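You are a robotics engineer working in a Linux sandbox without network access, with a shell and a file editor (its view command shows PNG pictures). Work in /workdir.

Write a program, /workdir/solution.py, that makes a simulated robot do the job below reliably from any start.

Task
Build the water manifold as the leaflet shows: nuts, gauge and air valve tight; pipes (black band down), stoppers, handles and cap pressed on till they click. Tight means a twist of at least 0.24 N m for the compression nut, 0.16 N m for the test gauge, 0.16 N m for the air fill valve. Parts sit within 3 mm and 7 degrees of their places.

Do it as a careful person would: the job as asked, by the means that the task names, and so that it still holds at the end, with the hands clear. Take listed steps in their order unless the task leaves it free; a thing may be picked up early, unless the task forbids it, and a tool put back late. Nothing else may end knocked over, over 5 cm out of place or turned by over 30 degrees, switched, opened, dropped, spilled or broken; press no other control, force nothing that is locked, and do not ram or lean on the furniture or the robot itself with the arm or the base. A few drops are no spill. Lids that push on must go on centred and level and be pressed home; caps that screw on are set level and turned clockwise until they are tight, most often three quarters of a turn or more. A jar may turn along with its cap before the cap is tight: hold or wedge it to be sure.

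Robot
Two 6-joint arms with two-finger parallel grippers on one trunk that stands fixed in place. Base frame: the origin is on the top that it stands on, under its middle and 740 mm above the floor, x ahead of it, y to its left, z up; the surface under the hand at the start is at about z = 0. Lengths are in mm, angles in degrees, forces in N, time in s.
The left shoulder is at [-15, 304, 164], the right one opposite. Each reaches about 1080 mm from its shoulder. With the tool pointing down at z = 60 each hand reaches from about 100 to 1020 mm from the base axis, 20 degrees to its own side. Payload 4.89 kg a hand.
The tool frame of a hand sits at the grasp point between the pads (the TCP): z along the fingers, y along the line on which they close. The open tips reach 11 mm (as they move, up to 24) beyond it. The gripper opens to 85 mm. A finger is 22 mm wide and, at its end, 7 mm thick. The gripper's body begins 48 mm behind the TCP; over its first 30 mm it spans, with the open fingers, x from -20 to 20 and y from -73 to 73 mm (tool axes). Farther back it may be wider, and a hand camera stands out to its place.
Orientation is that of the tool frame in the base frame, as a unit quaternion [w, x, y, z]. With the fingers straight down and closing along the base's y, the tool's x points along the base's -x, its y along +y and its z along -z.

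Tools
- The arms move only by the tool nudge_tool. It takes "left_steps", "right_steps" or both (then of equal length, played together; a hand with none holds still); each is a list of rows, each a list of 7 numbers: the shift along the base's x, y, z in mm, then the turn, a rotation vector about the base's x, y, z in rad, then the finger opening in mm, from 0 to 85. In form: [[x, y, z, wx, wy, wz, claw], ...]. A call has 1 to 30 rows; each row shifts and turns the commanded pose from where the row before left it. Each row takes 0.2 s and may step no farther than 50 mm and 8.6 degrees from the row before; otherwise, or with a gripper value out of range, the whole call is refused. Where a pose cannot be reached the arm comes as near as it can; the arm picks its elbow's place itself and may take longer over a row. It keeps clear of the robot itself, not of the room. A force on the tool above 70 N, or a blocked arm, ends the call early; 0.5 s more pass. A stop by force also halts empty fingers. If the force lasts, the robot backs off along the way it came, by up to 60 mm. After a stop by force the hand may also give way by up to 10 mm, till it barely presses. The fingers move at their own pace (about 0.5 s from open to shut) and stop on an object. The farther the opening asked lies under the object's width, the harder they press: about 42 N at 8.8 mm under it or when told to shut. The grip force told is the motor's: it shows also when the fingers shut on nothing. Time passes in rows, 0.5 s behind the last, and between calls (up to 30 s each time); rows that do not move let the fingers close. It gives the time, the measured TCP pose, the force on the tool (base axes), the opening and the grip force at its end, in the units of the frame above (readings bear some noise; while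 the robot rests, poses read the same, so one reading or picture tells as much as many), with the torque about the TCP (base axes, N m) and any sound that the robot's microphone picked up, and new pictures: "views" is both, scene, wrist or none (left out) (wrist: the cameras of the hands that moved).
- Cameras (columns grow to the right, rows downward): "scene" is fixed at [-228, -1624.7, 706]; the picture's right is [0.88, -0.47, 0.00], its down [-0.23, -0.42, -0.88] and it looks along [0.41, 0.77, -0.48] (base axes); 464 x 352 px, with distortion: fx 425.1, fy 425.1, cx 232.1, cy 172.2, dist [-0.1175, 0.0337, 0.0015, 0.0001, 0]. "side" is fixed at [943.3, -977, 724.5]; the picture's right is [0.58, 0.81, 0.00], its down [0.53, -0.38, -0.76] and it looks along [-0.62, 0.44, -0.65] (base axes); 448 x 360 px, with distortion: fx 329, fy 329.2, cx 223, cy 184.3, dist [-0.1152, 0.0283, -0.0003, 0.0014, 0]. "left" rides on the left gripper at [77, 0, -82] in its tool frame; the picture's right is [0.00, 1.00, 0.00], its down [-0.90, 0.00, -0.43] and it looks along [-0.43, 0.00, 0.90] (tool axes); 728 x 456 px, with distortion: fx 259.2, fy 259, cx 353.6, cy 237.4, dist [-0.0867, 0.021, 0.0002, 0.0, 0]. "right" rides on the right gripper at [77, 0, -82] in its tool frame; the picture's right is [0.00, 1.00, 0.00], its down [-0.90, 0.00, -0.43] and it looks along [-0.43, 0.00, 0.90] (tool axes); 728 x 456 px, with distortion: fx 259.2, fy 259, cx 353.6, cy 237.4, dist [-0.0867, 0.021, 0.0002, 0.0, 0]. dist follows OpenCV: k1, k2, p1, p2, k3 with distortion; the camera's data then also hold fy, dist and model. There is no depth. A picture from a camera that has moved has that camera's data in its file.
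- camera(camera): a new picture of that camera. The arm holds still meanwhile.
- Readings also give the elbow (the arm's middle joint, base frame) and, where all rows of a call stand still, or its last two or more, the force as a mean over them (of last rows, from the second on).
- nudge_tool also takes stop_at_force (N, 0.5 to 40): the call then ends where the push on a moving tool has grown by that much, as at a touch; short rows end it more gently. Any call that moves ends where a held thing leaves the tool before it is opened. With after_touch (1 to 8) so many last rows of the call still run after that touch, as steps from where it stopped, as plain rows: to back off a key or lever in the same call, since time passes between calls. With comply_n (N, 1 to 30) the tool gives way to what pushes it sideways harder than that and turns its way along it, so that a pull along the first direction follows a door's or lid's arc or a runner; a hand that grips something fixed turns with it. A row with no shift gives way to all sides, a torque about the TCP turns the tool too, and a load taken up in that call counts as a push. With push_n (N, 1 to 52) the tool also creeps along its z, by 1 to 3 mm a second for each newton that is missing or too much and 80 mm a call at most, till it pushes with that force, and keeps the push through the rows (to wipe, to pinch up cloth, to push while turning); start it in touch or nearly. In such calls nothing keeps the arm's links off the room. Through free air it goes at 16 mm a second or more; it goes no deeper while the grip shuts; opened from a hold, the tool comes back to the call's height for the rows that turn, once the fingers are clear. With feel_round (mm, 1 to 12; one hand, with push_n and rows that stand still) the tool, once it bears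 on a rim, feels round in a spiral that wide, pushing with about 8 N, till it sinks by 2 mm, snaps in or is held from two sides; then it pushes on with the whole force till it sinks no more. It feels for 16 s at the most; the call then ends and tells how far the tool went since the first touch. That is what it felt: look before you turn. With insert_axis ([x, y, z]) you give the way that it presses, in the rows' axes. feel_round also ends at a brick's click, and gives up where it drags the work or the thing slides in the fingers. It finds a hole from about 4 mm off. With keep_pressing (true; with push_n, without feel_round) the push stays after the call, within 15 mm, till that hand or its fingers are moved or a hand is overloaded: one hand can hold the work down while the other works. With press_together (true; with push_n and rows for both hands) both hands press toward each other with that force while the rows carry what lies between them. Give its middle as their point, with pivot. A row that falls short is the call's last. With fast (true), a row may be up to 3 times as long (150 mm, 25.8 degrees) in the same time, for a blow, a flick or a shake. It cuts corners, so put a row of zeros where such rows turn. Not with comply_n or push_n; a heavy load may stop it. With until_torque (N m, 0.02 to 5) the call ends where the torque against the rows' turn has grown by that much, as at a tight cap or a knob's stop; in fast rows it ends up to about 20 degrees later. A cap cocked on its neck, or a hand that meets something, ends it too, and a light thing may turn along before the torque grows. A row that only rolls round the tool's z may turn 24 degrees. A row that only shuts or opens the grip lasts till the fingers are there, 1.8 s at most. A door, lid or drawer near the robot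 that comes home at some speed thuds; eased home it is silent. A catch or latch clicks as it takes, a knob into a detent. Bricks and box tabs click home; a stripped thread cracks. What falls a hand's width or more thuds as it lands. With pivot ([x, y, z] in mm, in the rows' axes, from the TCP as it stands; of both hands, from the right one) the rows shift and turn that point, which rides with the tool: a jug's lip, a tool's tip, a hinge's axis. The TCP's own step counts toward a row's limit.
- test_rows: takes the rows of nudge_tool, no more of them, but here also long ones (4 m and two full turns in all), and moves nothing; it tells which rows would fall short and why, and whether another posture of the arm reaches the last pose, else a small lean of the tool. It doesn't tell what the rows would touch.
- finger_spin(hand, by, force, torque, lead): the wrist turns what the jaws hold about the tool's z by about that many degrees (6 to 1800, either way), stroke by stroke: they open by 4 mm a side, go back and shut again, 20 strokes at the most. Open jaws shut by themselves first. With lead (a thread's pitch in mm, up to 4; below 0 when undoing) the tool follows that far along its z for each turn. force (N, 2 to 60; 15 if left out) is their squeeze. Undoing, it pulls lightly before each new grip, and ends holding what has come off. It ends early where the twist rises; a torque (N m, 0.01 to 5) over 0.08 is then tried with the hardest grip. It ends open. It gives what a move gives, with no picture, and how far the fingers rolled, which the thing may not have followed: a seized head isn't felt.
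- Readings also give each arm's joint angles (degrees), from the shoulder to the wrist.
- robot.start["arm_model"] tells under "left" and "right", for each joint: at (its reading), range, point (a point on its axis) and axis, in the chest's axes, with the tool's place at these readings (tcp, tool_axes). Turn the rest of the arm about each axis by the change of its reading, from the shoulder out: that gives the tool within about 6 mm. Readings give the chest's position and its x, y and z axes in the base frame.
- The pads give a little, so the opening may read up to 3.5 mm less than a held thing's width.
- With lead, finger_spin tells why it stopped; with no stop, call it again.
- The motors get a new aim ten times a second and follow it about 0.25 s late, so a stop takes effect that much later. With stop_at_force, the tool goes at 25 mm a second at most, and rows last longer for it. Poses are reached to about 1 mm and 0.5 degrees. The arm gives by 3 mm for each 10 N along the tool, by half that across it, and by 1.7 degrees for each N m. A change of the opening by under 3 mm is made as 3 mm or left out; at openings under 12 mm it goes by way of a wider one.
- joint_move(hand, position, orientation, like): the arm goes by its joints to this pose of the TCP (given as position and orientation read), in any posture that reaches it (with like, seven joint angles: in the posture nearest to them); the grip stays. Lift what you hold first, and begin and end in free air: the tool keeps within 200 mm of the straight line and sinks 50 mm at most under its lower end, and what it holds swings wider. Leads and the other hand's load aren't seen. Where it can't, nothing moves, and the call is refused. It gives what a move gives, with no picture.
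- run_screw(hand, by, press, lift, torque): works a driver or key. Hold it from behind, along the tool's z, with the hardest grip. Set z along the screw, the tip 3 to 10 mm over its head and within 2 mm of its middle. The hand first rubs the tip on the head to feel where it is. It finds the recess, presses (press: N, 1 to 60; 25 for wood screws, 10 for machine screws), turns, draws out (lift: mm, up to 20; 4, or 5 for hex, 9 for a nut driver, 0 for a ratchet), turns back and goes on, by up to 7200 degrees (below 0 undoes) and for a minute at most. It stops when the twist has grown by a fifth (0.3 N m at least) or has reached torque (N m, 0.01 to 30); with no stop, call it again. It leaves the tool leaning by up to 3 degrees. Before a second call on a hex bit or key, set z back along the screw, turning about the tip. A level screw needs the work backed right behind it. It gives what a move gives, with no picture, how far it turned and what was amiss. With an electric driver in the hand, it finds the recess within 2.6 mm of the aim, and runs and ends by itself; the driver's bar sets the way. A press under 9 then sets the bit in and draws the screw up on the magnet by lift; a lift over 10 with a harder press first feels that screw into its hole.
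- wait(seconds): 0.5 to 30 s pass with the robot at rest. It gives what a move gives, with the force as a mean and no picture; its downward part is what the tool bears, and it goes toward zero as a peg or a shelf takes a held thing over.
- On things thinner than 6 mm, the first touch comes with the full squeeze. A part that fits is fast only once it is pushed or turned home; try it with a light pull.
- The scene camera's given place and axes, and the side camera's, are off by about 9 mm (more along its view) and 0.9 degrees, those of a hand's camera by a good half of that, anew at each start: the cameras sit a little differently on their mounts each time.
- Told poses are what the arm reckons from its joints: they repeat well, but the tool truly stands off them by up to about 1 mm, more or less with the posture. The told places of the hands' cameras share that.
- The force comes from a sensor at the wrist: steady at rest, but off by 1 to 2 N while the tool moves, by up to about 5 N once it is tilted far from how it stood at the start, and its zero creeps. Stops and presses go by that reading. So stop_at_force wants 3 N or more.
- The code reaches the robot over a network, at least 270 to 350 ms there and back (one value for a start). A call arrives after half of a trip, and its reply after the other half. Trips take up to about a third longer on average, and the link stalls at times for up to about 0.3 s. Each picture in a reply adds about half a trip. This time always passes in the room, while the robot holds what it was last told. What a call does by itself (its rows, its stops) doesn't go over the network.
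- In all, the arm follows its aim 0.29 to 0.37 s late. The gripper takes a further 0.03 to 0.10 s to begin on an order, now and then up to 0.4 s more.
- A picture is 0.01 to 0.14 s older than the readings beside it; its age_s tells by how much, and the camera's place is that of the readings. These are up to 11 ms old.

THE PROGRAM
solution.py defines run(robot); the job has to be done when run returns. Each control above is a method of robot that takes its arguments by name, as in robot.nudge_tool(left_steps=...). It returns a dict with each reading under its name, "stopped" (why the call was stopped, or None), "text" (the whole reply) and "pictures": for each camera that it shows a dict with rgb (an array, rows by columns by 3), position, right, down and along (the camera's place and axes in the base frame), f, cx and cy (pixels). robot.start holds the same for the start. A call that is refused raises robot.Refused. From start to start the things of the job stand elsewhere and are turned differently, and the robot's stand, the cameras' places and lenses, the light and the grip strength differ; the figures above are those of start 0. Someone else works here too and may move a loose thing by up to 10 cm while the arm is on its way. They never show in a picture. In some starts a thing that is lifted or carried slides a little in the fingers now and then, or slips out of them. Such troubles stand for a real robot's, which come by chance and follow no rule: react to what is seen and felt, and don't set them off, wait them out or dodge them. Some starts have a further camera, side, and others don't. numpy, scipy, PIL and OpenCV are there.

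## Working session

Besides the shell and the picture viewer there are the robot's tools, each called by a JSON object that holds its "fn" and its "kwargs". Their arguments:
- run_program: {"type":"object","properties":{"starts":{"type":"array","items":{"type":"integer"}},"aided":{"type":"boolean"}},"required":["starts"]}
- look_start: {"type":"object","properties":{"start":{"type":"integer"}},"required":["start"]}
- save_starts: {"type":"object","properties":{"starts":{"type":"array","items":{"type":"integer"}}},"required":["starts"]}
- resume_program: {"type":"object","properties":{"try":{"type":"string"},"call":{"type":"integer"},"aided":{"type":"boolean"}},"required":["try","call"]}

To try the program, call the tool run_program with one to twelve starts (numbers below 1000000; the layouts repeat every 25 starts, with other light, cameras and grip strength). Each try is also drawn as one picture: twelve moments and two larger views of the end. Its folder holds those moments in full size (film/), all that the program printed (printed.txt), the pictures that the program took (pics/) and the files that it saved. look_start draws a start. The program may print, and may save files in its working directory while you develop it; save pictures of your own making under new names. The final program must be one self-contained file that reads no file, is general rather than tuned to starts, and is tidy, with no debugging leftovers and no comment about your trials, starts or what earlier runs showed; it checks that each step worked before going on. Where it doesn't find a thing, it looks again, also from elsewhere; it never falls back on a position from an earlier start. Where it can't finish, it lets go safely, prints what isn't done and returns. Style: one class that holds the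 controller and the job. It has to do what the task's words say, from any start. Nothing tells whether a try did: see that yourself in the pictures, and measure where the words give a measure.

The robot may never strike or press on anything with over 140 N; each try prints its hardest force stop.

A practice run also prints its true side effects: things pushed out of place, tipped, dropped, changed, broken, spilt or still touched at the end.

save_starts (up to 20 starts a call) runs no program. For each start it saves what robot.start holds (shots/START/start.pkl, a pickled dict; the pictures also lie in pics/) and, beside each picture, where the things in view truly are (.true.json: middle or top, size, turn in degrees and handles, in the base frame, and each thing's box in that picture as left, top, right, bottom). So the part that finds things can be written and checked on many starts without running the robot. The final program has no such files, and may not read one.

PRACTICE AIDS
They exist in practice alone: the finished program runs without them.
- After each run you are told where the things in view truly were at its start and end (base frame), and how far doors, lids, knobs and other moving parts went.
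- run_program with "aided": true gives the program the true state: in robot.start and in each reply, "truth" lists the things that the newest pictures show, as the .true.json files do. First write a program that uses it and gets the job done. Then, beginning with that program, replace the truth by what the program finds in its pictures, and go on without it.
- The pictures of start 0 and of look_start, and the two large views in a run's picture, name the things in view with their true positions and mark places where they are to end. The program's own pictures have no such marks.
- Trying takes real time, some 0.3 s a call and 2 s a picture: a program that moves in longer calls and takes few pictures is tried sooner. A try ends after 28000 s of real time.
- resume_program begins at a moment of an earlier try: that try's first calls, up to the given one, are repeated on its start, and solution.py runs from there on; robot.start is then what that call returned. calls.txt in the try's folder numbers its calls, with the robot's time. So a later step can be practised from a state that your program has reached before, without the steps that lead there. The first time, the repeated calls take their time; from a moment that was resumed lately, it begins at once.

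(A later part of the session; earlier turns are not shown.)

```bash
cd /workdir && sed -n 1,480p src/p2.py
```

```text
def carried(tools, spheres):
    """Centres and radii of spheres that ride with the tool, for each of its poses."""
    return spheres[:, :3] @ tools[:, :3, :3].transpose(0, 2, 1) + tools[:, None, :3, 3], spheres[:, 3]


def joined(*groups):
    return np.concatenate([group[0] for group in groups], 1), np.concatenate([group[1] for group in groups])


def apart(a, b):
    """Distance and angle between poses."""
    trace = np.sum(a[..., :3, :3] * b[..., :3, :3], (-1, -2))
    return norm(a[..., :3, 3] - b[..., :3, 3], axis=-1), np.degrees(np.arccos(np.clip((trace - 1) / 2, -1, 1)))


def foot_blocks(arm):
    frame = pose(arm.base * [1, 1, 0])
    return [post(frame, 75, 0, 90), post(frame, 62, 0, 226)]


MAST_POLE = ([-5, 0, 80], [-150, 0, 700], 25)
MAST_FOOT = [post(pose(), 50, 0, 105), block(pose(), -90, 72, -25, 25, 72, 108)]
PARKED = np.array([[-155.0, -15, 95, 80, 90, 0]])
STEP, STEP_ANGLE = 48.0, 8.4
SNUG, ROOMY = 2.5, 15.0
GRASP_TILTS = (2, 12, -13, 22, -22, 35, -35, 45, -45, 55, -55)


# ---------------------------------------------------------------- grasps and places

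def pinch(centre, height, tilt, width, tall=False):
    """The tool pose that takes what stands at centre, with its lowest corner at height.

    A low thing is taken near that corner, a tall one nearer the middle of the pads."""
    low = -1.0 if tilt >= 0 else 1.0
    upright = 1 - abs(tilt) / 45
    inset = 11 * (max(0, np.cos(np.radians(2 * tilt))) if tall else upright * abs(upright))
    corner = np.array([centre[0] - low * inset, centre[1], height])
    return pose(corner - down(tilt) @ [low * 11, 0, tip(width)], 0, down(tilt))


def grasps(part, cramped):
    """Groups of tool poses that all hold the part alike, each with its cost.

    Where it is cramped, the fingers open less and may take the part with their edges."""
    spec, rest, groups = KINDS[part.kind], rest_of(part.pose), []
    if rest == "lying":
        centre, height = apply(part.pose, spec.lying * UP), max(1.8, spec.side - 10)
        yaw = heading(part.pose[:, 2])
        ways = [([yaw], spec.width, centre), ([yaw + 180], spec.width, centre)]
        if spec.height < 42:
            ways += [([yaw - 90, yaw + 90], (spec.height, spec.height), middle(part))]
    else:
        centre, yaw = middle(part), heading(part.pose[:, 0])
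        height = part.pose[2, 3] + spec.standing if rest == "standing" else max(1.8, spec.height - 20)
        ways = [(np.arange(0, 360, 15), spec.width, centre)]
        if part.kind == "handle":
            ways = [([yaw - 90, yaw + 90], spec.width, centre), ([yaw, yaw + 180], (14, 14), centre)]
    for yaws, width, centre in ways:
        proper = width == spec.width
        opening = round(width[1] + 6) if cramped else spec.opening if proper else round(width[1] + 14)
        for tilt, aside in [(tilt, 0) for tilt in GRASP_TILTS] + [(2, -6), (2, 8)] * bool(cramped):
            tools = spun(shifted(pinch(centre, height, tilt, width[0]), [aside, 0, 0]), centre, yaws)
            groups.append(Record(tools=tools, width=width, proper=proper, opening=opening,
                                 cost=abs(tilt) / 18 + max(0, -tilt) / 60 + abs(aside) / 3 + 3 * (not proper)))
    return groups


def tilt_for(hold):
    """The tilt of the tool at which the held part is upright."""
    return np.degrees(np.arctan2(hold[0, 2], -hold[2, 2]))


def make_site(kind, tone, x, y, entry, seat):
    """A place on the manifold: the part's foot meets it at entry and is led down to seat."""
    return Record(kind=kind, tone=tone, x=x, y=y, entry=entry, seat=seat, part=None, turned=0.0, jammed=False,
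                  name=f"{tone} {kind}" if tone else kind)


# For a thread: the height at which the part rests on it and how much further it goes, the height of
# the fingertips over the part's foot, the tilts to try, the longest stroke, and the twists (N m) at
# which the turning slows down and ends.
EASY_TILTS = (0, 20, -20, 35, -35, 45, -45)
THREADS = {
    "nut": Record(loose=65, travel=6, tips=3, tilts=(28, 35, 45, 52, -35, -45), stroke=135, snug=0.3, tight=0.7),
    "valve": Record(loose=59, travel=3, tips=-1, tilts=EASY_TILTS, stroke=180, snug=0.24, tight=0.47),
    "gauge": Record(loose=59, travel=3, tips=24, tilts=EASY_TILTS, stroke=180, snug=0.24, tight=0.55),
}


def job_sites():
    """The places in the order of the leaflet; the middle outlet comes first, while it has room."""
    outlets = sorted(OUTLETS.items(), key=lambda outlet: abs(outlet[1]))
    rounds = [("pipe", BAR_Y, 84, 68), ("ring", BAR_Y, 158, 88), ("nut", BAR_Y, 158, 82),
              ("stopper", BAR_Y, 158, 144), ("handle", VALVE_Y, 58.2, 50.5)]
    sites = [make_site(kind, tone, x, y, entry, seat) for kind, y, entry, seat in rounds for tone, x in outlets]
    return sites + [make_site("valve", None, AIR_X, BAR_Y, 63, 59), make_site("cap", None, AIR_X, BAR_Y, 97.3, 88),
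                    make_site("gauge", None, GAUGE_X, BAR_Y, 62, 59)]


def suits(part, site):
    return part.kind == site.kind and (site.kind not in ("pipe", "handle") or part.tone == site.tone)


class ManifoldBuilder:
    """Moves the arms, keeps a map of the table and does the job."""

    def __init__(self, robot):
        self.robot, self.reading = robot, robot.start
        self.arms = [arm_geometry(robot.start, name) for name in ("right", "left")]
        for arm, other in zip(self.arms, self.arms[::-1]):
            arm.other, arm.command, arm.gap = other, self.measured(arm), 85
            arm.mount, arm.calibrated, arm.parked, arm.load = np.eye(4), False, False, None
            arm.shunned = []
        self.sites, self.loose = job_sites(), []
        self.manifold = self.rack = self.easel = None
        self.bare, self.seen = np.zeros((2, *TABLE.shape[:2]), bool)
        self.unknown = np.full(TABLE.shape[:2], -200.0)
        self.last_loss, self.sought = None, None
        self.searches, self.clicks, self.cramped = 0, 0, 0
        self.chance = np.random.default_rng(0)

    # ------------------------------------------------------------ readings and moves

    def measured(self, arm):
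        w, x, y, z = self.reading[f"{arm.name}_orientation"]
        return pose(self.reading[f"{arm.name}_position"], 0, Rotation.from_quat([x, y, z, w]).as_matrix())

    def sensed(self, what):
        return np.array(self.reading[f"{self.arm.name}_{what}"])

    def play(self, rows, **options):
        rows = np.array(rows, float).tolist()
        self.reading = self.robot.nudge_tool(**{f"{self.arm.name}_steps": rows}, **options)
        self.arm.gap, self.arm.parked = round(rows[-1][6]), False
        self.clicks += any(sound in str(self.reading.get("heard")) for sound in ("snap", "click"))
        return self.reading["stopped"]

    def follow(self, tools, gap=None, last_gap=None, step=STEP, **options):
        """Sets the gap and moves in straight lines through the poses; tells whether the tool got to the last."""
        arm, rows, poses = self.arm, [], []
        gap = arm.gap if gap is None else gap
        if gap != arm.gap:
            rows, poses = [[0] * 6 + [gap]], [arm.command]
        for a, b in zip([arm.command, *tools], tools):
            rotation = Rotation.from_matrix(b[:3, :3] @ a[:3, :3].T).as_rotvec()
            count = int(max(norm(b[:3, 3] - a[:3, 3]) / step, np.degrees(norm(rotation)) / STEP_ANGLE)) + 1
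            row = np.r_[(b[:3, 3] - a[:3, 3]) / count, rotation / count, gap]
            rows += [row] * count
            poses += [pose(a[:3, 3] + k * row[:3], 0, Rotation.from_rotvec(k * row[3:6]).as_matrix() @ a[:3, :3])
                      for k in range(1, count + 1)]
        if last_gap not in (None, gap):
            rows, poses = rows + [[0] * 6 + [last_gap]], poses + poses[-1:]
        for first in range(0, len(rows), 30):
            stopped = self.play(rows[first:first + 30], **options)
            arm.command = poses[first:first + 30][-1]
            distance, angle = apart(arm.command, self.measured(arm))
            if stopped or distance > 1.2 or angle > 1:
                aim, arm.command = arm.command, self.measured(arm)
                if not stopped and "out of reach" in self.reading["text"] and (distance > 3 or angle > 2):
                    arm.shunned.append(aim)
                    return False
                if stopped:
                    return False
        return True

    def grip(self, gap):
        self.play([[0] * 6 + [gap]])

    def push(self, force, **options):
        """Presses straight down from where the tool is."""
        rows = [[0] * 6 + [self.arm.gap]] * (1 if options else 8)
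        self.play(rows, push_n=force, insert_axis=[0, 0, -1], **options)
        self.arm.command = self.measured(self.arm)

    def align(self, tool):
        """Moves to a pose and takes up what is left of the error."""
        arrived = self.follow([tool])
        if arrived and norm((self.measured(self.arm) - tool)[:2, 3]) > 0.55:
            self.arm.command = self.measured(self.arm)
            arrived = self.follow([tool])
        return arrived

    def holds(self, width):
        return width[0] - 3.6 < self.sensed("finger_gap") < width[1] + 2

    # ------------------------------------------------------------ room to move

    def mounted(self):
        return [site.part for site in self.sites if site.part]

    def obstacles(self, ignore=()):
        blocks = []
        if self.manifold is not None:
            blocks += manifold_blocks(self.manifold)
        if self.rack is not None:
            blocks += [block(self.rack, *limits) for limits in RACK_BOXES]
            blocks += [post(self.rack, 5, 0, 45, (x, 0)) for x in RACK_PEGS]
        if self.easel is not None:
            blocks += [block(self.easel @ EASEL_LEAN, -4, 30, -218, 218, 0, 305),
                       block(self.easel, 0, 170, -218, 218, 0, 4), block(self.easel, 70, 170, -218, 218, 0, 120)]
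        for parts, frame in ((self.loose, np.eye(4)), (self.mounted(), self.manifold)):
            for part in parts:
                if not any(part is other for other in ignore):
                    blocks += part_blocks(part.kind, frame @ part.pose)
        return blocks

    def clearance(self, arm, tools, gap, load=None, ignore=(), planning=True):
        """The room that arm and hand have at each tool pose; negative where it can't be taken.

        While planning, the other arm is taken to be parked."""
        tools = np.array(tools)
        flat = tools.reshape(-1, 4, 4)
        joints, room = joints_for(arm, flat), np.full(len(flat), -99.0)
        usable = ((joints > JOINT_RANGE[0]) & (joints < JOINT_RANGE[1])).all(1)
        for refused in arm.shunned:
            distance, angle = apart(flat, refused)
            usable &= (distance > 20) | (angle > 12)
        spheres = hand_spheres(gap)
        if load:
            spheres = np.vstack([spheres, load_spheres(load.part.kind, load.hold)])
        outline = np.vstack([hand_spheres(85)[:4], hand_spheres(85)[4::3]])
        others = posture(arm.other, PARKED if planning else joints_for(arm.other, arm.other.command[None]))[1]
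        others.append((arm.other.base * [1, 1, 0], arm.other.base, 72))
        blocks = self.obstacles(ignore) + MAST_FOOT
        for chunk in np.array_split(np.flatnonzero(usable), usable.sum() // 60 + 1) if usable.any() else ():
            links = posture(arm, joints[chunk])[1]
            wrist, limbs = beads(links[4:]), beads(links[1:4])
            centres, radii = joined(carried(flat[chunk], spheres), wrist, beads(links[3:4]))
            far_end = joined(carried(flat[chunk], outline), wrist)
            whole = joined(far_end, limbs)
            cells = np.clip((centres[..., :2] - TABLE[0, 0, :2]) / CELL + 0.5, 0, np.array(TABLE.shape[:2]) - 1)
            outside, height = self.unknown[cells[..., 0].astype(int), cells[..., 1].astype(int)], centres[..., 2]
            unseen = np.max([outside, (height - 100 + 1.75 * outside) / 2, height - 280], 0) + 6 * self.cramped
            body = np.min([block_distance(*far_end, foot_blocks(arm)) - 11,
                           capsule_distance(*far_end, *links[0]) - 20,
                           capsule_distance(*far_end, *links[1]) - 32,
                           capsule_distance(*whole, *MAST_POLE) - 12,
                           *[capsule_distance(*whole, *link) - 35 for link in others]], 0)
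            room[chunk] = np.min([2 * (body + 12 * self.cramped), block_distance(centres, radii, blocks),
                                  (np.minimum(unseen, height + 12 * (radii == 0)) - radii).min(1)], 0)
        return room.reshape(tools.shape[:-2])

    def leg(self, a, b, fineness=1):
        """Tool poses, one row apart, along a straight line between two postures."""
        tools = posture(self.arm, np.linspace(a, b, 25))[0]
        distance, angle = apart(tools[1:], tools[:-1])
        rows = np.r_[0, np.cumsum(np.maximum(distance / STEP, angle / STEP_ANGLE) + 1e-6)]
        stations = np.linspace(0, rows[-1], (int(rows[-1] * 1.04) + 1) * fineness + 1)
        return posture(self.arm, a + np.interp(stations, rows, np.linspace(0, 1, 25))[:, None] * (b - a))[0]

    def route(self, goal, gap, margin, scatter):
        """The shortest free way over waypoints above, behind and scattered round both ends, or None."""
        arm, ends = self.arm, np.array([self.arm.command, goal])
        nodes = list(ends)
        for end, joints in zip(ends, np.nan_to_num(joints_for(arm, ends))):
            for tool in (end, backed(end, 80), backed(end, 170)):
                nodes += [shifted(tool, (z - tool[2, 3]) * UP) for z in (230, 330) if z > tool[2, 3] + 30]
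            nodes += [shifted(end, 60 * UP), backed(end, 80), backed(end, 170)]
            nodes += list(posture(arm, np.array([[joints[0], lift, elbow, lift + elbow, 90, joints[5]]
                                                 for lift, elbow in ((0, 97), (-8, 88), (22, 62))]))[0])
            for x, y, z, yaw in self.chance.uniform([-80, -80, 10, -30], [80, 80, 170, 30], (scatter, 4)):
                nodes.append(pose(end[:3, 3] + [x, y, z], yaw, end[:3, :3]))
        room = self.clearance(arm, nodes, gap, arm.load, planning=False)
        keep = [0, 1] + [k for k in range(2, len(nodes)) if room[k] > margin * 2 / 3]
        joints, room = joints_for(arm, np.array(nodes)[keep]), room[keep]
        if np.isnan(joints).any():
            return None

        def free(i, j):
            tools = self.leg(joints[i], joints[j], 2)[1:]
            need = np.minimum.reduce([np.full(len(tools), margin)] + [
                room[k] - 1.5 + 0.1 * apart(tools, nodes[keep[k]])[0] for k in (i, j)])
            return (self.clearance(arm, tools, gap, arm.load, planning=False) >= need).all()

        def length(i, j):
            return norm((joints[i] - joints[j]) * [1.5, 1.5, 1.2, 0.8, 1, 1]) / STEP_ANGLE

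        queue, reached = [(0.0, 0.0, [0])], set()
        tests = 0
        while queue and tests < 900:
            _, cost, way = heapq.heappop(queue)
            tests += way[-1] not in reached
            if way[-1] in reached or (len(way) > 1 and not free(*way[-2:])):
                continue
            if way[-1] == 1:
                legs = [self.leg(joints[i], joints[j]) for i, j in zip(way, way[1:])]
                return list(np.concatenate(legs)[1:])
            reached.add(way[-1])
            for k in set(range(len(joints))) - reached:
                total = cost + length(way[-1], k) + 2
                heapq.heappush(queue, (total + 1.3 * length(k, 1), total, way + [k]))
        return None

    def travel(self, goal, gap=None):
        """Goes to a pose by a free way; the fingers narrow first, if they can, and widen last."""
        arm = self.arm
        gap = arm.gap if gap is None else gap
        for _ in range(3):
            narrow = gap < arm.gap and self.clearance(arm, arm.command, gap) > 1
            on_way = gap if narrow else arm.gap
            way = self.route(goal, on_way, ROOMY, 0) or self.route(goal, on_way, ROOMY / 2, 25)
            if way is None:
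                arm.shunned.append(goal)
                return False
            if self.follow(way, on_way, gap):
                return True
            if arm.load and not self.holds(arm.load.width):
                return False
        return False

    def park(self):
        arm = self.arm
        if not arm.parked:
            if not self.travel(posture(arm, PARKED)[0][0]):
                raise RuntimeError(f"the {arm.name} arm finds no way to its resting place")
            arm.parked = True

    def use(self, arm):
        """Makes this the working arm, with the other out of its way and its camera measured."""
        if not arm.other.parked:
            self.arm = arm.other
            self.park()
        self.arm = arm
        if not arm.calibrated and self.manifold is not None:
            self.calibrate()

    # ------------------------------------------------------------ looking

    def picture(self):
        arm = self.arm
        picture = self.robot.camera(camera=arm.name)["pictures"][arm.name]
        view = make_view(picture, arm.mount, self.measured(arm), min(float(self.sensed("finger_gap")), 85),
                         5 if arm.calibrated else 18)
        if arm.load:
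            load = arm.load
            view.fingers |= grown(silhouette(view, KINDS[load.part.kind].model.solids, view.tool @ load.hold), 8)
        return view

    def look_at(self, target, distance, yaw=None, tilt=0):
        """A picture of a place from the best free pose, or None where there is none."""
        arm = self.arm
        eye_to_tool = np.array([-77, 0, 82]) - distance * np.array([-0.14, 0, 0.99])
        yaws, tilts = np.arange(0, 360, 30) + (yaw or 0), np.array([0, 10, 20, 35, -15, -30])
        tools = np.concatenate([spun(pose(target + down(lean) @ eye_to_tool, 0, down(lean)), target, yaws)
                                for lean in tilts])
        joints = joints_for(arm, tools)
        costs = np.repeat(abs(tilts - tilt) / 10, len(yaws)) + self.effort(arm, joints)
        if yaw is not None:
            costs += np.tile(abs((yaws - yaw + 180) % 360 - 180) / 10, len(tilts))
        for k in np.argsort(costs)[:np.isfinite(costs).sum()]:
            sight = np.linspace(apply(tools[k], [77, 0, -82]), target, 12)[None]
            hidden = min(capsule_distance(sight, 0, *link)[0] for link in posture(arm, joints[k:k + 1])[1][:2]) < 20
            if not hidden and self.clearance(arm, tools[k], 85, arm.load) > ROOMY:
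                if self.travel(tools[k], None if arm.load else 85):
                    return self.picture()
        return None

    def effort(self, arm, joints):
        """A cost for the way from where the arm is to each posture."""
        return np.nan_to_num(abs(joints - joints_for(arm, arm.command)).max(-1) / 120, nan=np.inf)

    def chart(self, view):
        """Enters the bare mat that a picture shows; what is neither that nor known is kept clear of."""
        bare, seen = from_above(view, view.mat)
        self.bare |= bare
        self.seen |= seen
        self.outline_unknown()

    def outline_unknown(self):
        known = self.obstacles() + [post(pose(), 80, 0, 9)]
        known += [post(pose(arm.base * [1, 1, 0]), 110, 0, 9) for arm in self.arms]
        unknown = ~self.bare
        unknown[unknown] = block_distance(TABLE[unknown][:, None], np.zeros(1), known) >= FAR
        unknown = binary_opening(unknown, np.ones((7, 7)))
        self.unknown = CELL * (distance_transform_edt(~unknown) - distance_transform_edt(unknown))

    def manifold_model(self):
        """The manifold as it is built so far; only the pipes are sure enough to be fitted to."""
        solids, covers = list(MANIFOLD.solids), []
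        for part in self.mounted():
            placed = [apply(part.pose, corners) for corners in KINDS[part.kind].model.solids]
            (solids if part.kind == "pipe" else covers).extend(placed)
        return shape(solids, covers)

    def rack_model(self):
        pipes = [apply(inv(self.rack) @ part.pose, corners) for part in self.racked()
                 for corners in KINDS["pipe"].model.solids]
        return shape(RACK.solids + pipes)

    def racked(self):
        return [part for part in self.loose if part.racked]

    def track(self, view, model, frame):
        """The pose of a board that was last at frame, or None if the picture doesn't tell."""
        found, quality = fit_on_table([view], model, frame, (4, 4, 2, 2), (6, 4, 3, 2, 1.5), 4)
        if quality > 0.42 and bare_share(view, model.solids[:1], found) < 0.05:
            return found
        quality, found = settle(view, model, frame)
        if quality > 0.5 and bare_share(view, model.solids[:1], found) < 0.05:
            return found
        quality, found = find_board([view], model)
        return found if quality > 0.55 else None

    def overview(self):
        """Looks over the table from high up until the manifold is found."""
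        arm, views = self.arm, []
        for x, y, tilt in ((330, -290, 0), (330, -290, 22), (350, 0, 5), (350, -620, 5), (480, -200, -10)):
            if self.travel(pose([x, y * arm.mirror[1], 400], 0, down(tilt)), None if arm.load else 85):
                views.append(self.picture())
                self.chart(views[-1])
            quality, found = find_board(views, self.manifold_model()) if len(views) > 1 else (0, None)
            if quality > 0.42:
                self.manifold = found
                self.outline_unknown()
                return views
        raise RuntimeError("the manifold is nowhere to be seen")

    def place_easel(self):
        score, found = find_easel(self.bare, self.seen, self.manifold[:3, 3])
        if score > 0.4:
            self.easel = found
            self.outline_unknown()

    def calibrate(self):
        """Finds how the hand's camera truly sits, from pictures of the manifold from all round."""
        arm, model, marks = self.arm, self.manifold_model(), box(-150, 150, -57, 57, 0, 60)
        spread = np.array([10, 10, 3, 4, 4, 4, 0.6, 0.6, 0.6])
        over = 40 + 60 * bool(self.mounted())

        def place(values, view):
            return view.told @ inv(twist(values[3:])) @ inv(view.told) @ slid(self.manifold, values[:3])

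        def misses(values):
            return np.concatenate([values / spread] + [
                (apply(place(values, view), marks) - apply(frame, marks)).ravel() for view, frame in sights])

        for attempt in range(3):
            sights = []
            for x, distance, yaw, tilt in ((0, 270, 0, 20), (40, 220, 90, 0), (0, 240, 180, 0), (-40, 220, -90, 10)):
                view = self.look_at(apply(self.manifold, [x, 0, over]), distance, yaw + 20 * attempt, tilt)
                if view:
                    self.chart(view)
                    guess = settle(view, model, self.manifold)[1]
                    values, quality = fit([view], model, lambda trial, _: guess @ twist(trial),
                                          (5, 5, 5, 1, 1, 1), (8, 6, 4, 3, 2, 1.5), 5)
                    if quality > 0.45:
                        sights.append((view, guess @ twist(values)))
            if len(sights) > 2:
                views = [view for view, _ in sights]
                values, quality = fit(views, model, place, spread, (4, 3, 2, 1.5, 1.5), 4,
                                      least_squares(misses, np.zeros(9)).x)
                if quality > 0.45:
                    self.manifold = slid(self.manifold, values[:3])
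                    arm.mount, arm.calibrated = twist(values[3:]), True
                    return self.correct(views)
        raise RuntimeError(f"the {arm.name} camera can't be measured against the manifold")

    def correct(self, views):
        for view in views:
            view.eye = view.told @ self.arm.mount
            mask_fingers(view, 5)
        return views

    def place_rack(self, views):
        """Finds the rack, and the pipes on its pegs by their colours."""
        on_manifold = (abs(apply(inv(self.manifold), TABLE)) < [180, 65, 1]).all(-1)
        quality, found = find_board(views, RACK, on_manifold)
        if quality < 0.5:
            return
        self.rack = fit_on_table(views, RACK, found, (3, 3, 2), (3, 2, 1.5), 4)[0]
        self.loose = [part for part in self.loose if not part.racked]
        frames, votes = [pose(apply(self.rack, [x, 0, RACK_TOP])) for x in RACK_PEGS], [Counter() for _ in RACK_PEGS]
        for view in views:
            hidden = view.fingers.copy()
            for k in np.argsort([norm((frame - view.eye)[:3, 3]) for frame in frames]):
                shown = silhouette(view, [cylinder(5, 45, 85)], frames[k]) & ~hidden
```

```bash
cd /workdir && sed -n 480,800p src/p2.py
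```

```text
                shown = silhouette(view, [cylinder(5, 45, 85)], frames[k]) & ~hidden
                hidden |= silhouette(view, [cylinder(9, 0, 92)], frames[k])
                if shown.sum() > 20:
                    votes[k][None if view.mat[shown].mean() > 0.3 else tone_of(view.tone[shown])] += shown.sum()
        for frame, tones in zip(frames, votes):
            tone = max(tones, key=tones.get, default=None)
            if tone in OUTLETS:
                self.loose.append(make_part("pipe", tone, frame, racked=True))
        self.outline_unknown()

    def move_rack(self, found):
        for part in self.racked():
            part.pose = pose([*(found @ inv(self.rack) @ part.pose)[:2, 3], RACK_TOP])
        self.rack = found

    def forget(self, part):
        self.loose = [other for other in self.loose if other is not part]

    def lose(self, part):
        self.forget(part)
        self.last_loss = middle(part)

    def notice(self, view, target=None):
        """Brings the map up to date with a picture; the target is measured anew in any case."""
        model = self.manifold_model()
        if bare_share(view, model.solids[:1], self.manifold) > 0.08:
            found = self.track(view, model, self.manifold)
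            self.manifold = self.manifold if found is None else found
        if self.rack is not None and bare_share(view, RACK.solids[:1], self.rack) > 0.1:
            found = self.track(view, self.rack_model(), self.rack)
            self.move_rack(self.rack if found is None else found)
        unknown = silhouette(view, model.skins, self.manifold)
        if self.rack is not None:
            unknown |= silhouette(view, self.rack_model().skins, self.rack)
        if self.easel is not None:
            unknown |= silhouette(view, EASEL.skins, self.easel)
        for arm in self.arms:
            unknown |= silhouette(view, [cylinder(75, 0, 60)], pose(arm.base * [1, 1, 0]))
        unknown = grown(unknown, 2) | view.fingers
        hidden = unknown.copy()
        for part in [part for part in self.loose if not part.racked]:
            drawn = silhouette(view, KINDS[part.kind].model.solids, part.pose)
            shown, distance = drawn & ~hidden, norm(middle(part) - view.eye[:3, 3])
            settled = part is not target and part.score > 1.05 and distance > 0.8 * part.range
            if shown.sum() > max(30, 0.5 * drawn.sum()) and distance < 450 and view.mat[shown].mean() > 0.8:
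                self.lose(part)
            elif settled and view.mat[shown].sum() < 0.4 * shown.sum():
                unknown |= grown(drawn, 2)
        for found in find_parts(view, unknown, self.manifold[:3, 3]):
            near = [part for part in self.loose
                    if norm((middle(part) - middle(found))[:2]) < 0.9 * (KINDS[part.kind].side + KINDS[found.kind].side)]
            if not near:
                self.loose.append(found)
            elif not near[0].racked and (doubt(found) < 1.5 * doubt(near[0]) or near[0] is target):
                vars(near[0]).update(vars(found))
        self.chart(view)

    def viewpoints(self):
        """Places to look at for a missing part: where one was lost, then all round the manifold."""
        centre = self.manifold[:3, 3]
        places = [] if self.last_loss is None else [self.last_loss * [1, 1, 0]]
        grid = [np.array([x, centre[1] + y, 0]) for x in (130, 420) for y in (-440, -220, 0, 200, 380)]
        return places + sorted(grid, key=lambda place: norm(place - (places[0] if places else centre)))

    def search(self, satisfied, rounds):
        """Looks from one place after another, each round from another side, till it is satisfied."""
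        for _ in range(rounds):
            for place in self.viewpoints():
                if satisfied():
                    return True
                view = self.look_at(place, 340, (0, 120, -120)[self.searches % 3])
                if view is None and self.searches:
                    self.use(self.arm.other)
                    view = self.look_at(place, 340)
                if view:
                    if any(site.kind == "pipe" and not site.part and not self.candidates(site) for site in self.sites):
                        self.place_rack([view])
                    self.notice(view)
            self.searches += 1
        return satisfied()

    def wanted(self, site):
        return sum(suits(site, other) for other in self.sites if not other.part)

    def candidates(self, site):
        """The surest of the parts that suit a site, no more than are still wanted."""
        return sorted([part for part in self.loose if suits(part, site)], key=doubt)[:self.wanted(site)]

    def all_found(self):
        return all(sum(part.score > 1.02 for part in self.candidates(site)) == self.wanted(site) for site in self.sites)

    def survey(self):
        """Finds the manifold, the easel, the rack and all parts."""
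        for self.arm in self.arms:
            self.follow([shifted(self.arm.command, max(0, 400 - self.arm.command[2, 3]) * UP)])
        self.use(self.arms[0])
        views = self.overview()
        self.place_easel()
        views = self.calibrate() + self.correct(views)
        for y in (280, -340):
            view = self.look_at(np.array([300, self.manifold[1, 3] + y, 0]), 370, 0, 10)
            if view:
                self.chart(view)
                views.append(view)
        self.place_easel()
        self.place_rack(views)
        for view in views:
            self.notice(view)
        self.search(self.all_found, 1)

    def see_manifold(self):
        """Measures the manifold from where the hand is; False if it had to go and look for it."""
        model, view = self.manifold_model(), self.picture()
        found = self.track(view, model, self.manifold)
        steep = view.eye[2, 2] < -0.65
        if found is not None and (steep or apart(found, self.manifold)[0] < 3):
            self.manifold = found if steep else self.manifold
            return True
        view = self.look_at(apply(self.manifold, [0, 0, 80]), 280)
        found = view and self.track(view, model, self.manifold)
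        if found is None:
            self.overview()
        else:
            self.manifold = found
        return False

    # ------------------------------------------------------------ planning

    def rated(self, arm, tools, paths, gap, ignore=(), need=SNUG):
        """(cost, tool) for the tool poses whose paths are free, the best first."""
        room = self.clearance(arm, tools, gap, ignore=ignore)
        tools, room = tools[room > need], room[room > need]
        if len(tools):
            room = np.minimum(room, self.clearance(arm, paths(tools), gap, ignore=ignore).min(0))
        costs = np.maximum(0, 12 - room) / 3 + self.effort(arm, joints_for(arm, tools))
        return [(costs[k], tools[k]) for k in np.argsort(costs) if room[k] > need]

    def standoff(self, part):
        return 90 if part.kind in ("pipe", "gauge") else 60

    def lift(self, part):
        return (60 if part.racked else 25) * UP

    def headroom(self, kind):
        """How far the fingers rise to be clear of a part that they have let go."""
        return 78 if kind == "pipe" else 45

    def ways_off(self, part, tools):
        """Poses on the way to each grasp and on the way up from it."""
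        away = [backed(tools, self.standoff(part) * share) for share in (0.2, 0.4, 0.7, 1)]
        return away + [shifted(tools, self.lift(part) * share) for share in (0.5, 1)]

    def picks(self, arm, part, group):
        return self.rated(arm, group.tools, lambda tools: self.ways_off(part, tools), group.opening, [part],
                          1.2 if self.cramped else SNUG)

    def entry_poses(self, site, hold):
        """The tool poses that set the held part upright on the mouth of its place."""
        upright = pose(attitude=down(tilt_for(hold)))
        mouth = apply(self.manifold, [site.x, site.y, site.entry])
        tool = shifted(upright, mouth - (upright @ hold)[:3, 3])
        if site.kind == "handle":
            return spun(tool, mouth, heading(self.manifold[:, 0]) - heading((tool @ hold)[:, 0]) + np.array([0, 180]))
        return spun(tool, mouth, heading(self.manifold[:, 0]) + np.arange(0, 360, 15))

    def placings(self, arm, site, hold, need=SNUG):
        tilt, depth = tilt_for(hold), site.entry - site.seat
        if abs(hold[1, 2]) > 0.1 or abs(tilt) > 58:
            return []
        own_pipe = [other.part for other in self.sites if other.x == site.x and other.kind == "pipe"]
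        ignore = own_pipe if site.kind in ("ring", "nut") else ()
        heights = np.linspace(-depth, self.headroom(site.kind), 7)
        rated = self.rated(arm, self.entry_poses(site, hold), lambda tools: [shifted(tools, z * UP) for z in heights],
                           round(KINDS[site.kind].width[1] + 7), ignore, need)
        return [(cost + abs(tilt) / 25 + max(0, -tilt) / 90, tool) for cost, tool in rated]

    def switching(self, arm):
        return 0 if arm is self.arm else 2.5 if arm.calibrated else 4

    def direct_plan(self, parts, site, known):
        """The best way to take one of the parts and bring it straight to its place, or None."""
        options = [(group.cost + self.switching(arm), arm, part, group)
                   for part in parts for group in grasps(part, self.cramped) if group.proper for arm in self.arms]
        best = None
        for cost, arm, part, group in sorted(options, key=lambda option: option[0]):
            if best and cost >= best.cost - 0.5:
                break
            hold = inv(group.tools[0]) @ part.pose
            key = (arm.name, *hold[:3, 2:].round(1).ravel())
            if key not in known:
                known[key] = self.placings(arm, site, hold)
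            picks = known[key] and self.picks(arm, part, group)
            if picks and (not best or cost + picks[0][0] + known[key][0][0] < best.cost):
                best = Record(cost=cost + picks[0][0] + known[key][0][0], arm=arm, part=part, group=group,
                              tool=picks[0][1], rest=None)
        return best

    def open_spots(self, part):
        """Places on the bare mat with much room, near the manifold and handy for an arm."""
        free = self.bare | (self.unknown > 60)
        free[free] = block_distance(TABLE[free][:, None], np.zeros(1), self.obstacles([part]) + MAST_FOOT) > 3
        room = CELL * distance_transform_edt(free)
        awkward = np.min([abs(norm(TABLE[..., :2] - arm.base[:2], axis=2) - 520) for arm in self.arms], 0)
        merit = np.minimum(room, 100) - 0.06 * norm(TABLE - self.manifold[:3, 3], axis=2) - 0.05 * awkward
        merit[(room < 38) | (awkward > 200) | (TABLE[..., 0] < 130)] = -np.inf
        spots = []
        while len(spots) < 8 and np.isfinite(merit.max()):
            spots.append(TABLE[np.unravel_index(merit.argmax(), merit.shape)])
            merit[norm(TABLE - spots[-1], axis=2) < 90] = -np.inf
        return spots

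    def put_downs(self, arm, part, hold, opening, spots):
        """(cost, tool, pose of the part) for setting it down as it was taken or a quarter turned."""
        spec, options, rise = KINDS[part.kind], [], self.headroom(part.kind) * UP
        taken = part.pose @ inv(hold)
        tilt = np.degrees(np.arctan2(taken[2, 0], -taken[2, 2]))
        for lean in (tilt, tilt - 90, tilt + 90):
            tool = pose(attitude=down(lean))
            frame = tool @ hold
            rest = rest_of(frame)
            turned = lean != tilt
            if abs(lean) > 58 or rest not in rests(part.kind) or (turned and frame[2, 2] < part.pose[2, 2] + 0.5):
                continue
            tool[2, 3] = {"standing": 0, "lying": spec.side, "inverted": spec.height}[rest] - frame[2, 3]
            drop = max(0, 1 - apply(tool, box(-11, 11, 0, 0, 0, tip(spec.width[0])))[:, 2].min())
            if drop > (10 if rest == "lying" else 3):
                continue
            centre = apply(tool @ hold, spec.height / 2 * UP) * [1, 1, 0]
            for order, spot in enumerate(spots):
                tools = spun(shifted(tool, spot - centre + drop * UP), spot, np.arange(0, 360, 20))
                options += [(cost + order / 3 - 3 * frame[2, 2], tool, shifted(tool @ hold, -drop * UP))
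                            for cost, tool in self.rated(arm, tools, lambda tools: [shifted(tools, rise)],
                                                         opening, [part])]
        return sorted(options, key=lambda option: option[0])

    def staging_plan(self, parts, site, known, stages):
        """A way to set a part down elsewhere, so that it gets to its place after so many such stages."""
        options = [(group.cost + self.switching(arm), arm, part, group)
                   for part in parts for group in grasps(part, self.cramped) for arm in self.arms]
        spots, tried = self.open_spots(parts[0]), set()
        for _, arm, part, group in sorted(options, key=lambda option: option[0]):
            for _, pick in self.picks(arm, part, group)[:1]:
                for _, _, frame in self.put_downs(arm, part, inv(pick) @ part.pose, group.opening, spots):
                    staged, rest = make_part(part.kind, part.tone, frame), rest_of(frame)
                    direction = frame[:2, 2] if rest == "lying" else frame[:2, 0] * (part.kind == "handle")
                    key = (rest, *middle(staged).round(-1), *(2 * direction).round())
                    if key in tried or (rest == "lying" and sum(old[0] == rest for old in tried) >= 36 / stages ** 2):
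                        continue
                    tried.add(key)
                    everything = self.loose
                    self.forget(part)
                    onward = self.plan([staged], site, known, stages - 1)
                    self.loose = everything
                    if onward and onward.cost < 11:
                        return Record(cost=onward.cost, arm=arm, part=part, group=group, tool=pick, rest=frame)
        return None

    def plan(self, parts, site, known, stages):
        if stages:
            return self.staging_plan(parts, site, known, stages)
        return self.direct_plan(parts, site, known)

    def best_plan(self, site):
        """The plan with the fewest stages that isn't awkward."""
        parts, known, awkward = self.candidates(site), {}, None
        for stages in range(3):
            plan = self.plan(parts, site, known, stages)
            if plan and plan.cost < 13:
                return plan
            awkward = awkward or plan
        return awkward

    def stroke_plan(self, site):
        """The arm, tilt and range of headings in which a part can be turned on its thread."""
        thread, spec, best = THREADS[site.kind], KINDS[site.kind], None
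        yaws, gap = np.arange(0, 360, 5), round(spec.width[1] + 6)
        for arm in (self.arm, self.arm.other):
            for tilt in thread.tilts:
                floor = self.switching(arm) * 5 + abs(tilt) / 5 + 3 * (tilt < 0)
                if best and floor + 1200 / thread.stroke >= best.cost:
                    continue
                tools = self.stroke_poses(site, tilt, yaws)
                room = self.clearance(arm, [tools, shifted(tools, -thread.travel * UP)], gap, ignore=[site.part]).min(0)
                roll = joints_for(arm, tools)[:, 5]
                steps = (room > SNUG) & np.roll(room > SNUG, -1) & (abs(np.roll(roll, -1) - roll) < 30)
                for first in np.flatnonzero(steps & ~np.roll(steps, 1)):
                    span = 5 * np.argmin(np.roll(steps, -first))
                    sweep, centre = min(span, thread.stroke), yaws[first] + span / 2
                    gate = self.stroke_poses(site, tilt, [centre])[0]
                    way = [backed(gate, distance) for distance in (15, 30, 50, 80)]
                    if (sweep >= 25 and (not best or floor + 1200 / sweep < best.cost)
                            and self.clearance(arm, way, gap, ignore=[site.part]).min() > SNUG):
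                        best = Record(cost=floor + 1200 / sweep, arm=arm, tilt=tilt, centre=centre, sweep=sweep, gap=gap)
        return best

    def stroke_poses(self, site, tilt, yaws):
        thread, axis = THREADS[site.kind], apply(self.manifold, [site.x, site.y, 0])
        return spun(pinch(axis, thread.loose + thread.tips, tilt, KINDS[site.kind].width[0], True), axis, yaws)

    # ------------------------------------------------------------ handling

    def measure(self, part):
        """Measures a part from the pose before its grasp; False if it is no longer there."""
        view = self.picture()
        if part.racked:
            found = self.track(view, self.rack_model(), self.rack)
            self.move_rack(self.rack if found is None else found)
        part.range = np.inf
        self.notice(view, part)
        if part.range == np.inf and any(part is other for other in self.loose):
            model = KINDS[part.kind].model
            found, quality = fit_on_table([view], model, part.pose, (3, 3, 6), (5, 4, 3, 2, 1.5), 1, middle(part))
            if quality > 0.4 and bare_share(view, model.solids, found) < 0.35:
                part.pose, part.range = found, norm(middle(part) - view.eye[:3, 3])
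            else:
                self.lose(part)
        return any(part is other for other in self.loose)

    def take(self, plan):
        """Picks the part up as planned; False if that came to nothing."""
        arm, part, group, kind = self.arm, plan.part, plan.group, plan.part.kind
```

```bash
cd /workdir && sed -n 800,1076p src/p2.py
```

```text
        arm, part, group, kind = self.arm, plan.part, plan.group, plan.part.kind
        if not self.travel(backed(plan.tool, self.standoff(part)), group.opening):
            return False
        if not self.measure(part) or part.kind != kind:
            return False
        tools = np.concatenate([other.tools for other in grasps(part, self.cramped) if other.width == group.width])
        distance, angle = apart(tools, plan.tool)
        best = np.argmin(distance + angle)
        tool, start = tools[best], arm.command
        room = self.clearance(arm, [tool, *self.ways_off(part, tool)], group.opening, ignore=[part]).min()
        if distance[best] > 12 or angle[best] > 14 or room < 1:
            return False
        if self.align(backed(tool, self.standoff(part) - 10)) and self.follow([tool], step=5, stop_at_force=8):
            self.grip(0)
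            if self.holds(group.width):
                hold = inv(self.measured(arm)) @ part.pose
                hold[1, 3] -= apply(hold, KINDS[kind].height / 2 * UP)[1]
                arm.load = Record(part=part, hold=hold, width=group.width, opening=group.opening)
                self.forget(part)
                self.follow([shifted(tool, self.lift(part))], step=20)
                return self.still_held()
        self.follow([start], group.opening)
        self.notice(self.picture(), part)
        return False

    def still_held(self):
        arm = self.arm
        if not self.holds(arm.load.width):
            self.last_loss, arm.load = arm.command[:3, 3].copy(), None
        return arm.load is not None

    def put_down(self, wanted=None):
        """Sets the held part on an open spot of the mat, as near as may be to the wanted pose."""
        arm, load = self.arm, self.arm.load
        spots = self.open_spots(load.part)
        options = self.put_downs(arm, load.part, load.hold, load.opening, spots)
        if wanted is not None:
            options.sort(key=lambda option: sum(apart(option[2], wanted)))
        for _, tool, frame in options[:4]:
            arrived = self.travel(shifted(tool, 45 * UP))
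            if not self.still_held():
                return
            if arrived and self.follow([shifted(tool, 10 * UP)]):
                self.follow([shifted(tool, -1 * UP)], step=2, stop_at_force=3.5)
                self.follow([shifted(tool, self.headroom(load.part.kind) * UP)], load.opening)
                load.part.pose, load.part.racked, arm.load = frame, False, None
                self.loose.append(load.part)
                return
        raise RuntimeError(f"there is no room to set the {load.part.kind} down")

    def foot_height(self):
        return (self.measured(self.arm) @ self.arm.load.hold)[2, 3]

    def bring(self, site):
        """Holds the part just over its place and returns the tool's pose at the mouth, or None."""
        arm, checked = self.arm, False
        for _ in range(4):
            options = self.placings(arm, site, arm.load.hold, 1)
            arrived = options and self.travel(shifted(options[0][1], 45 * UP))
            if not options or not self.still_held():
                return None
            if not arrived:
                continue
            if checked or self.see_manifold():
                tools = self.entry_poses(site, arm.load.hold)
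                distance, angle = apart(tools, options[0][1])
                if distance[angle.argmin()] < 8:
                    tool = tools[angle.argmin()]
                    return tool if self.align(shifted(tool, 6 * UP)) and self.still_held() else None
            else:
                checked = True
        return None

    def lead_home(self, site, tool, feel):
        """Leads the part from over its mouth down to its seat; tells whether it went in."""
        depth, clicks = site.entry - site.seat, self.clicks
        sleeve = site.kind in ("ring", "nut")
        inside = site.entry - (8 if sleeve else min(depth / 2, 3))
        self.follow([shifted(tool, -(10 if sleeve else depth + 2) * UP)], step=2, stop_at_force=4)
        if self.foot_height() > inside:
            self.push(8, feel_round=feel)
        if self.foot_height() > inside:
            return self.clicks > clicks
        if sleeve:
            self.follow([shifted(tool, -depth * UP)], step=5, stop_at_force=8)
            return self.foot_height() < site.entry - 35
        deepest = shifted(self.arm.command, -13 * UP)
        if site.kind not in THREADS and self.follow([deepest], step=2, stop_at_force=36):
            self.arm.command = deepest
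            self.follow([self.measured(self.arm)])
        return self.clicks > clicks or self.foot_height() < site.seat + 3

    def insert(self, site):
        """Puts the held part into its place and lets go; False if it was set down or lost instead."""
        arm, load = self.arm, self.arm.load
        for feel in (3, 5):
            tool = self.bring(site)
            if tool is None:
                break
            clicks = self.clicks
            if self.lead_home(site, tool, feel) and (self.clicks > clicks or self.holds(load.width)):
                height = {"ring": 68, "nut": THREADS["nut"].loose}.get(site.kind, site.seat)
                site.part, site.turned, arm.load = load.part, 0.0, None
                site.part.pose, site.part.home = pose([site.x, site.y, height]), self.clicks > clicks
                self.follow([shifted(tool, self.headroom(site.kind) * UP)], round(load.width[1] + 7))
                return True
            self.follow([shifted(tool, 45 * UP)])
            if not self.still_held():
                return False
        if arm.load:
            self.put_down()
        return False

    def press_home(self, site):
        """Presses on the part with the shut fingers; tells whether it then sits on its seat."""
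        top = site.seat + {"handle": 16.5}.get(site.kind, KINDS[site.kind].height)

        def poses(tilt):
            axis = apply(self.manifold, [site.x, site.y, 0])
            return spun(pinch(axis, top, tilt, 0), axis, heading(self.manifold[:, 0]) + np.arange(0, 360, 30))

        beneath = [other.part for other in self.sites if (other.x, other.y) == (site.x, site.y)]
        options = [(cost + self.switching(arm) + abs(tilt) / 5, arm, tilt, tool)
                   for arm in self.arms for tilt in (0, 20, -20, 35, -35)
                   for cost, tool in self.rated(arm, poses(tilt), lambda tools: [shifted(tools, 55 * UP)], 0, beneath)[:1]]
        for _, arm, tilt, tool in sorted(options, key=lambda option: option[0])[:3]:
            self.use(arm)
            if not self.travel(shifted(tool, 55 * UP), 0) or not self.see_manifold():
                continue
            tools, clicks = poses(tilt), self.clicks
            tool = tools[apart(tools, tool)[1].argmin()]
            self.align(shifted(tool, 20 * UP))
            touched = not self.follow([shifted(tool, -4 * UP)], step=3, stop_at_force=5)
            if touched:
                self.push(52)
            home = touched and (self.clicks > clicks or self.measured(arm)[2, 3] < tool[2, 3] + 1.2)
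            self.follow([shifted(tool, 55 * UP)])
            if not touched:
                self.last_loss, site.part = tool[:3, 3], None
            if home or not touched:
                return home
        return False

    def swing(self, site, angle, rate, gap, torque, feed=0.0):
        """Shuts the fingers to the gap and turns clockwise about the thread's axis; returns how far."""
        arm, count = self.arm, int(np.ceil(angle / rate))
        start, axis = self.measured(arm), apply(self.manifold, [site.x, site.y, site.part.pose[2, 3] + 10])
        rows = [[0] * 6 + [gap]] * (gap != arm.gap) + [[0, 0, -feed / count, 0, 0, -np.radians(angle) / count, gap]] * count
        if self.play(rows, pivot=(axis - start[:3, 3]).tolist(), until_torque=torque):
            arm.command = self.measured(arm)
            return max(0.0, (heading(start[:, 1]) - heading(arm.command[:, 1]) + 90) % 360 - 90)
        arm.command = shifted(spun(start, axis, [-angle])[0], -feed * UP)
        return angle

    def strain(self, site, sweep):
        """A slow stroke with the hardest grip; returns how far it went and the twist that it met."""
        limit, idle, angle = THREADS[site.kind].tight, self.sensed("torque")[2], 0.0
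        self.grip(0)
        while True:
            felt = self.sensed("torque")[2] - idle
            if angle > sweep - 1 or (angle > 60 and felt < 0.15) or not self.holds(KINDS[site.kind].width):
                return angle, min(felt, 0.9 * limit)
            angle += self.swing(site, min(sweep - angle, 35), 1.2, 0, max(limit - max(felt, 0), 0.2))
            if self.reading["stopped"]:
                return angle, limit * ("torque grew" in self.reading["stopped"])

    def reach_thread(self, site):
        """Brings a hand before the part and measures the manifold; returns the plan of the strokes or None."""
        checked = False
        for _ in range(4):
            plan = self.stroke_plan(site)
            if plan is None:
                self.cramped = min(self.cramped + 1, 2)
                continue
            self.use(plan.arm)
            if self.travel(backed(self.stroke_poses(site, plan.tilt, [plan.centre])[0], 80), plan.gap):
                if checked or self.see_manifold():
                    return plan
                checked = True
        return None

    def tighten(self, site):
        """Screws the part down stroke by stroke, and at last slowly against its stop."""
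        thread, width, plan = THREADS[site.kind], KINDS[site.kind].width, self.reach_thread(site)
        if plan is None:
            return False

        def arc(first, last):
            """Tool poses between two angles from the beginning of the stroke."""
            angles = np.linspace(last, first, int(abs(last - first) / (STEP_ANGLE - 0.4)) + 1, endpoint=False)
            tools = self.stroke_poses(site, plan.tilt, plan.centre + plan.sweep / 2 - angles[::-1])
            return list(shifted(tools, (site.part.pose[2, 3] - thread.loose) * UP))

        at, felt, missing = plan.sweep / 2, 0.0, False
        gate = arc(at, at)[0]
        arrived = self.align(backed(gate, 60)) and self.follow([gate], step=5, stop_at_force=8)
        while arrived and felt < thread.tight and site.turned < 4000 and self.follow(arc(at, 0), plan.gap):
            if felt > 0.15:
                at, felt = self.strain(site, plan.sweep)
            else:
                feed = plan.sweep * thread.travel / 1200
                at = self.swing(site, plan.sweep, 8, round(width[0] - 5), thread.snug, feed)
                felt = thread.snug * bool(self.reading["stopped"])
            if not self.holds(width):
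                missing = not site.turned
                break
            site.turned += max(at, 5)
            site.part.pose[2, 3] = thread.loose - thread.travel * min(site.turned / 1200, 1)
            if self.reading["stopped"]:
                self.grip(plan.gap)
                self.arm.command = self.measured(self.arm)
        self.follow(arc(at, plan.sweep / 2) * arrived + [backed(gate, 80)], plan.gap)
        if missing:
            self.last_loss, site.part = gate[:3, 3], None
        if felt >= thread.tight and site.turned < 500 and not site.jammed:
            site.jammed = True
            return False
        return felt >= thread.tight

    def fetch(self, site):
        """Takes a part for the site and either mounts it or sets it down in a better place."""
        if self.last_loss is not self.sought:
            self.search(lambda: len(self.candidates(site)) == self.wanted(site), 1)
            self.sought = self.last_loss
        if not self.search(lambda: bool(self.candidates(site)), 3):
            raise RuntimeError(f"no {site.name} is to be found")
        plan = self.best_plan(site)
        if plan is None:
            if self.cramped == 2:
                self.search(lambda: False, 1)
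            self.cramped = min(self.cramped + 1, 2)
            return
        self.use(plan.arm)
        if self.take(plan):
            if plan.rest is None:
                self.insert(site)
            else:
                self.put_down(plan.rest)

    def complete(self, site):
        """Mounts the part of one site and makes it fast."""
        self.cramped = 0
        for _ in range(14):
            if not site.part:
                self.fetch(site)
            elif site.kind == "ring" or site.part.home:
                return
            elif site.kind in THREADS:
                if self.tighten(site):
                    return
            elif self.press_home(site):
                return
        raise RuntimeError(f"the {site.name} could not be made fast")

    def withdraw(self):
        """Sets down what is still held and takes the hands clear."""
        try:
            if self.arm.load:
                self.put_down()
            self.park()
        except (RuntimeError, self.robot.Refused) as trouble:
            print(f"Could not withdraw: {trouble}.")

    def build(self):
        waiting = list(self.sites)
        try:
            self.survey()
            while waiting:
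                self.complete(waiting[0])
                print(f"Done: {waiting.pop(0).name}.")
        except (RuntimeError, self.robot.Refused) as trouble:
            print(f"Stopped: {trouble}. Not done: {', '.join(site.name for site in waiting)}.")
        self.withdraw()


def run(robot):
    ManifoldBuilder(robot).build()
```

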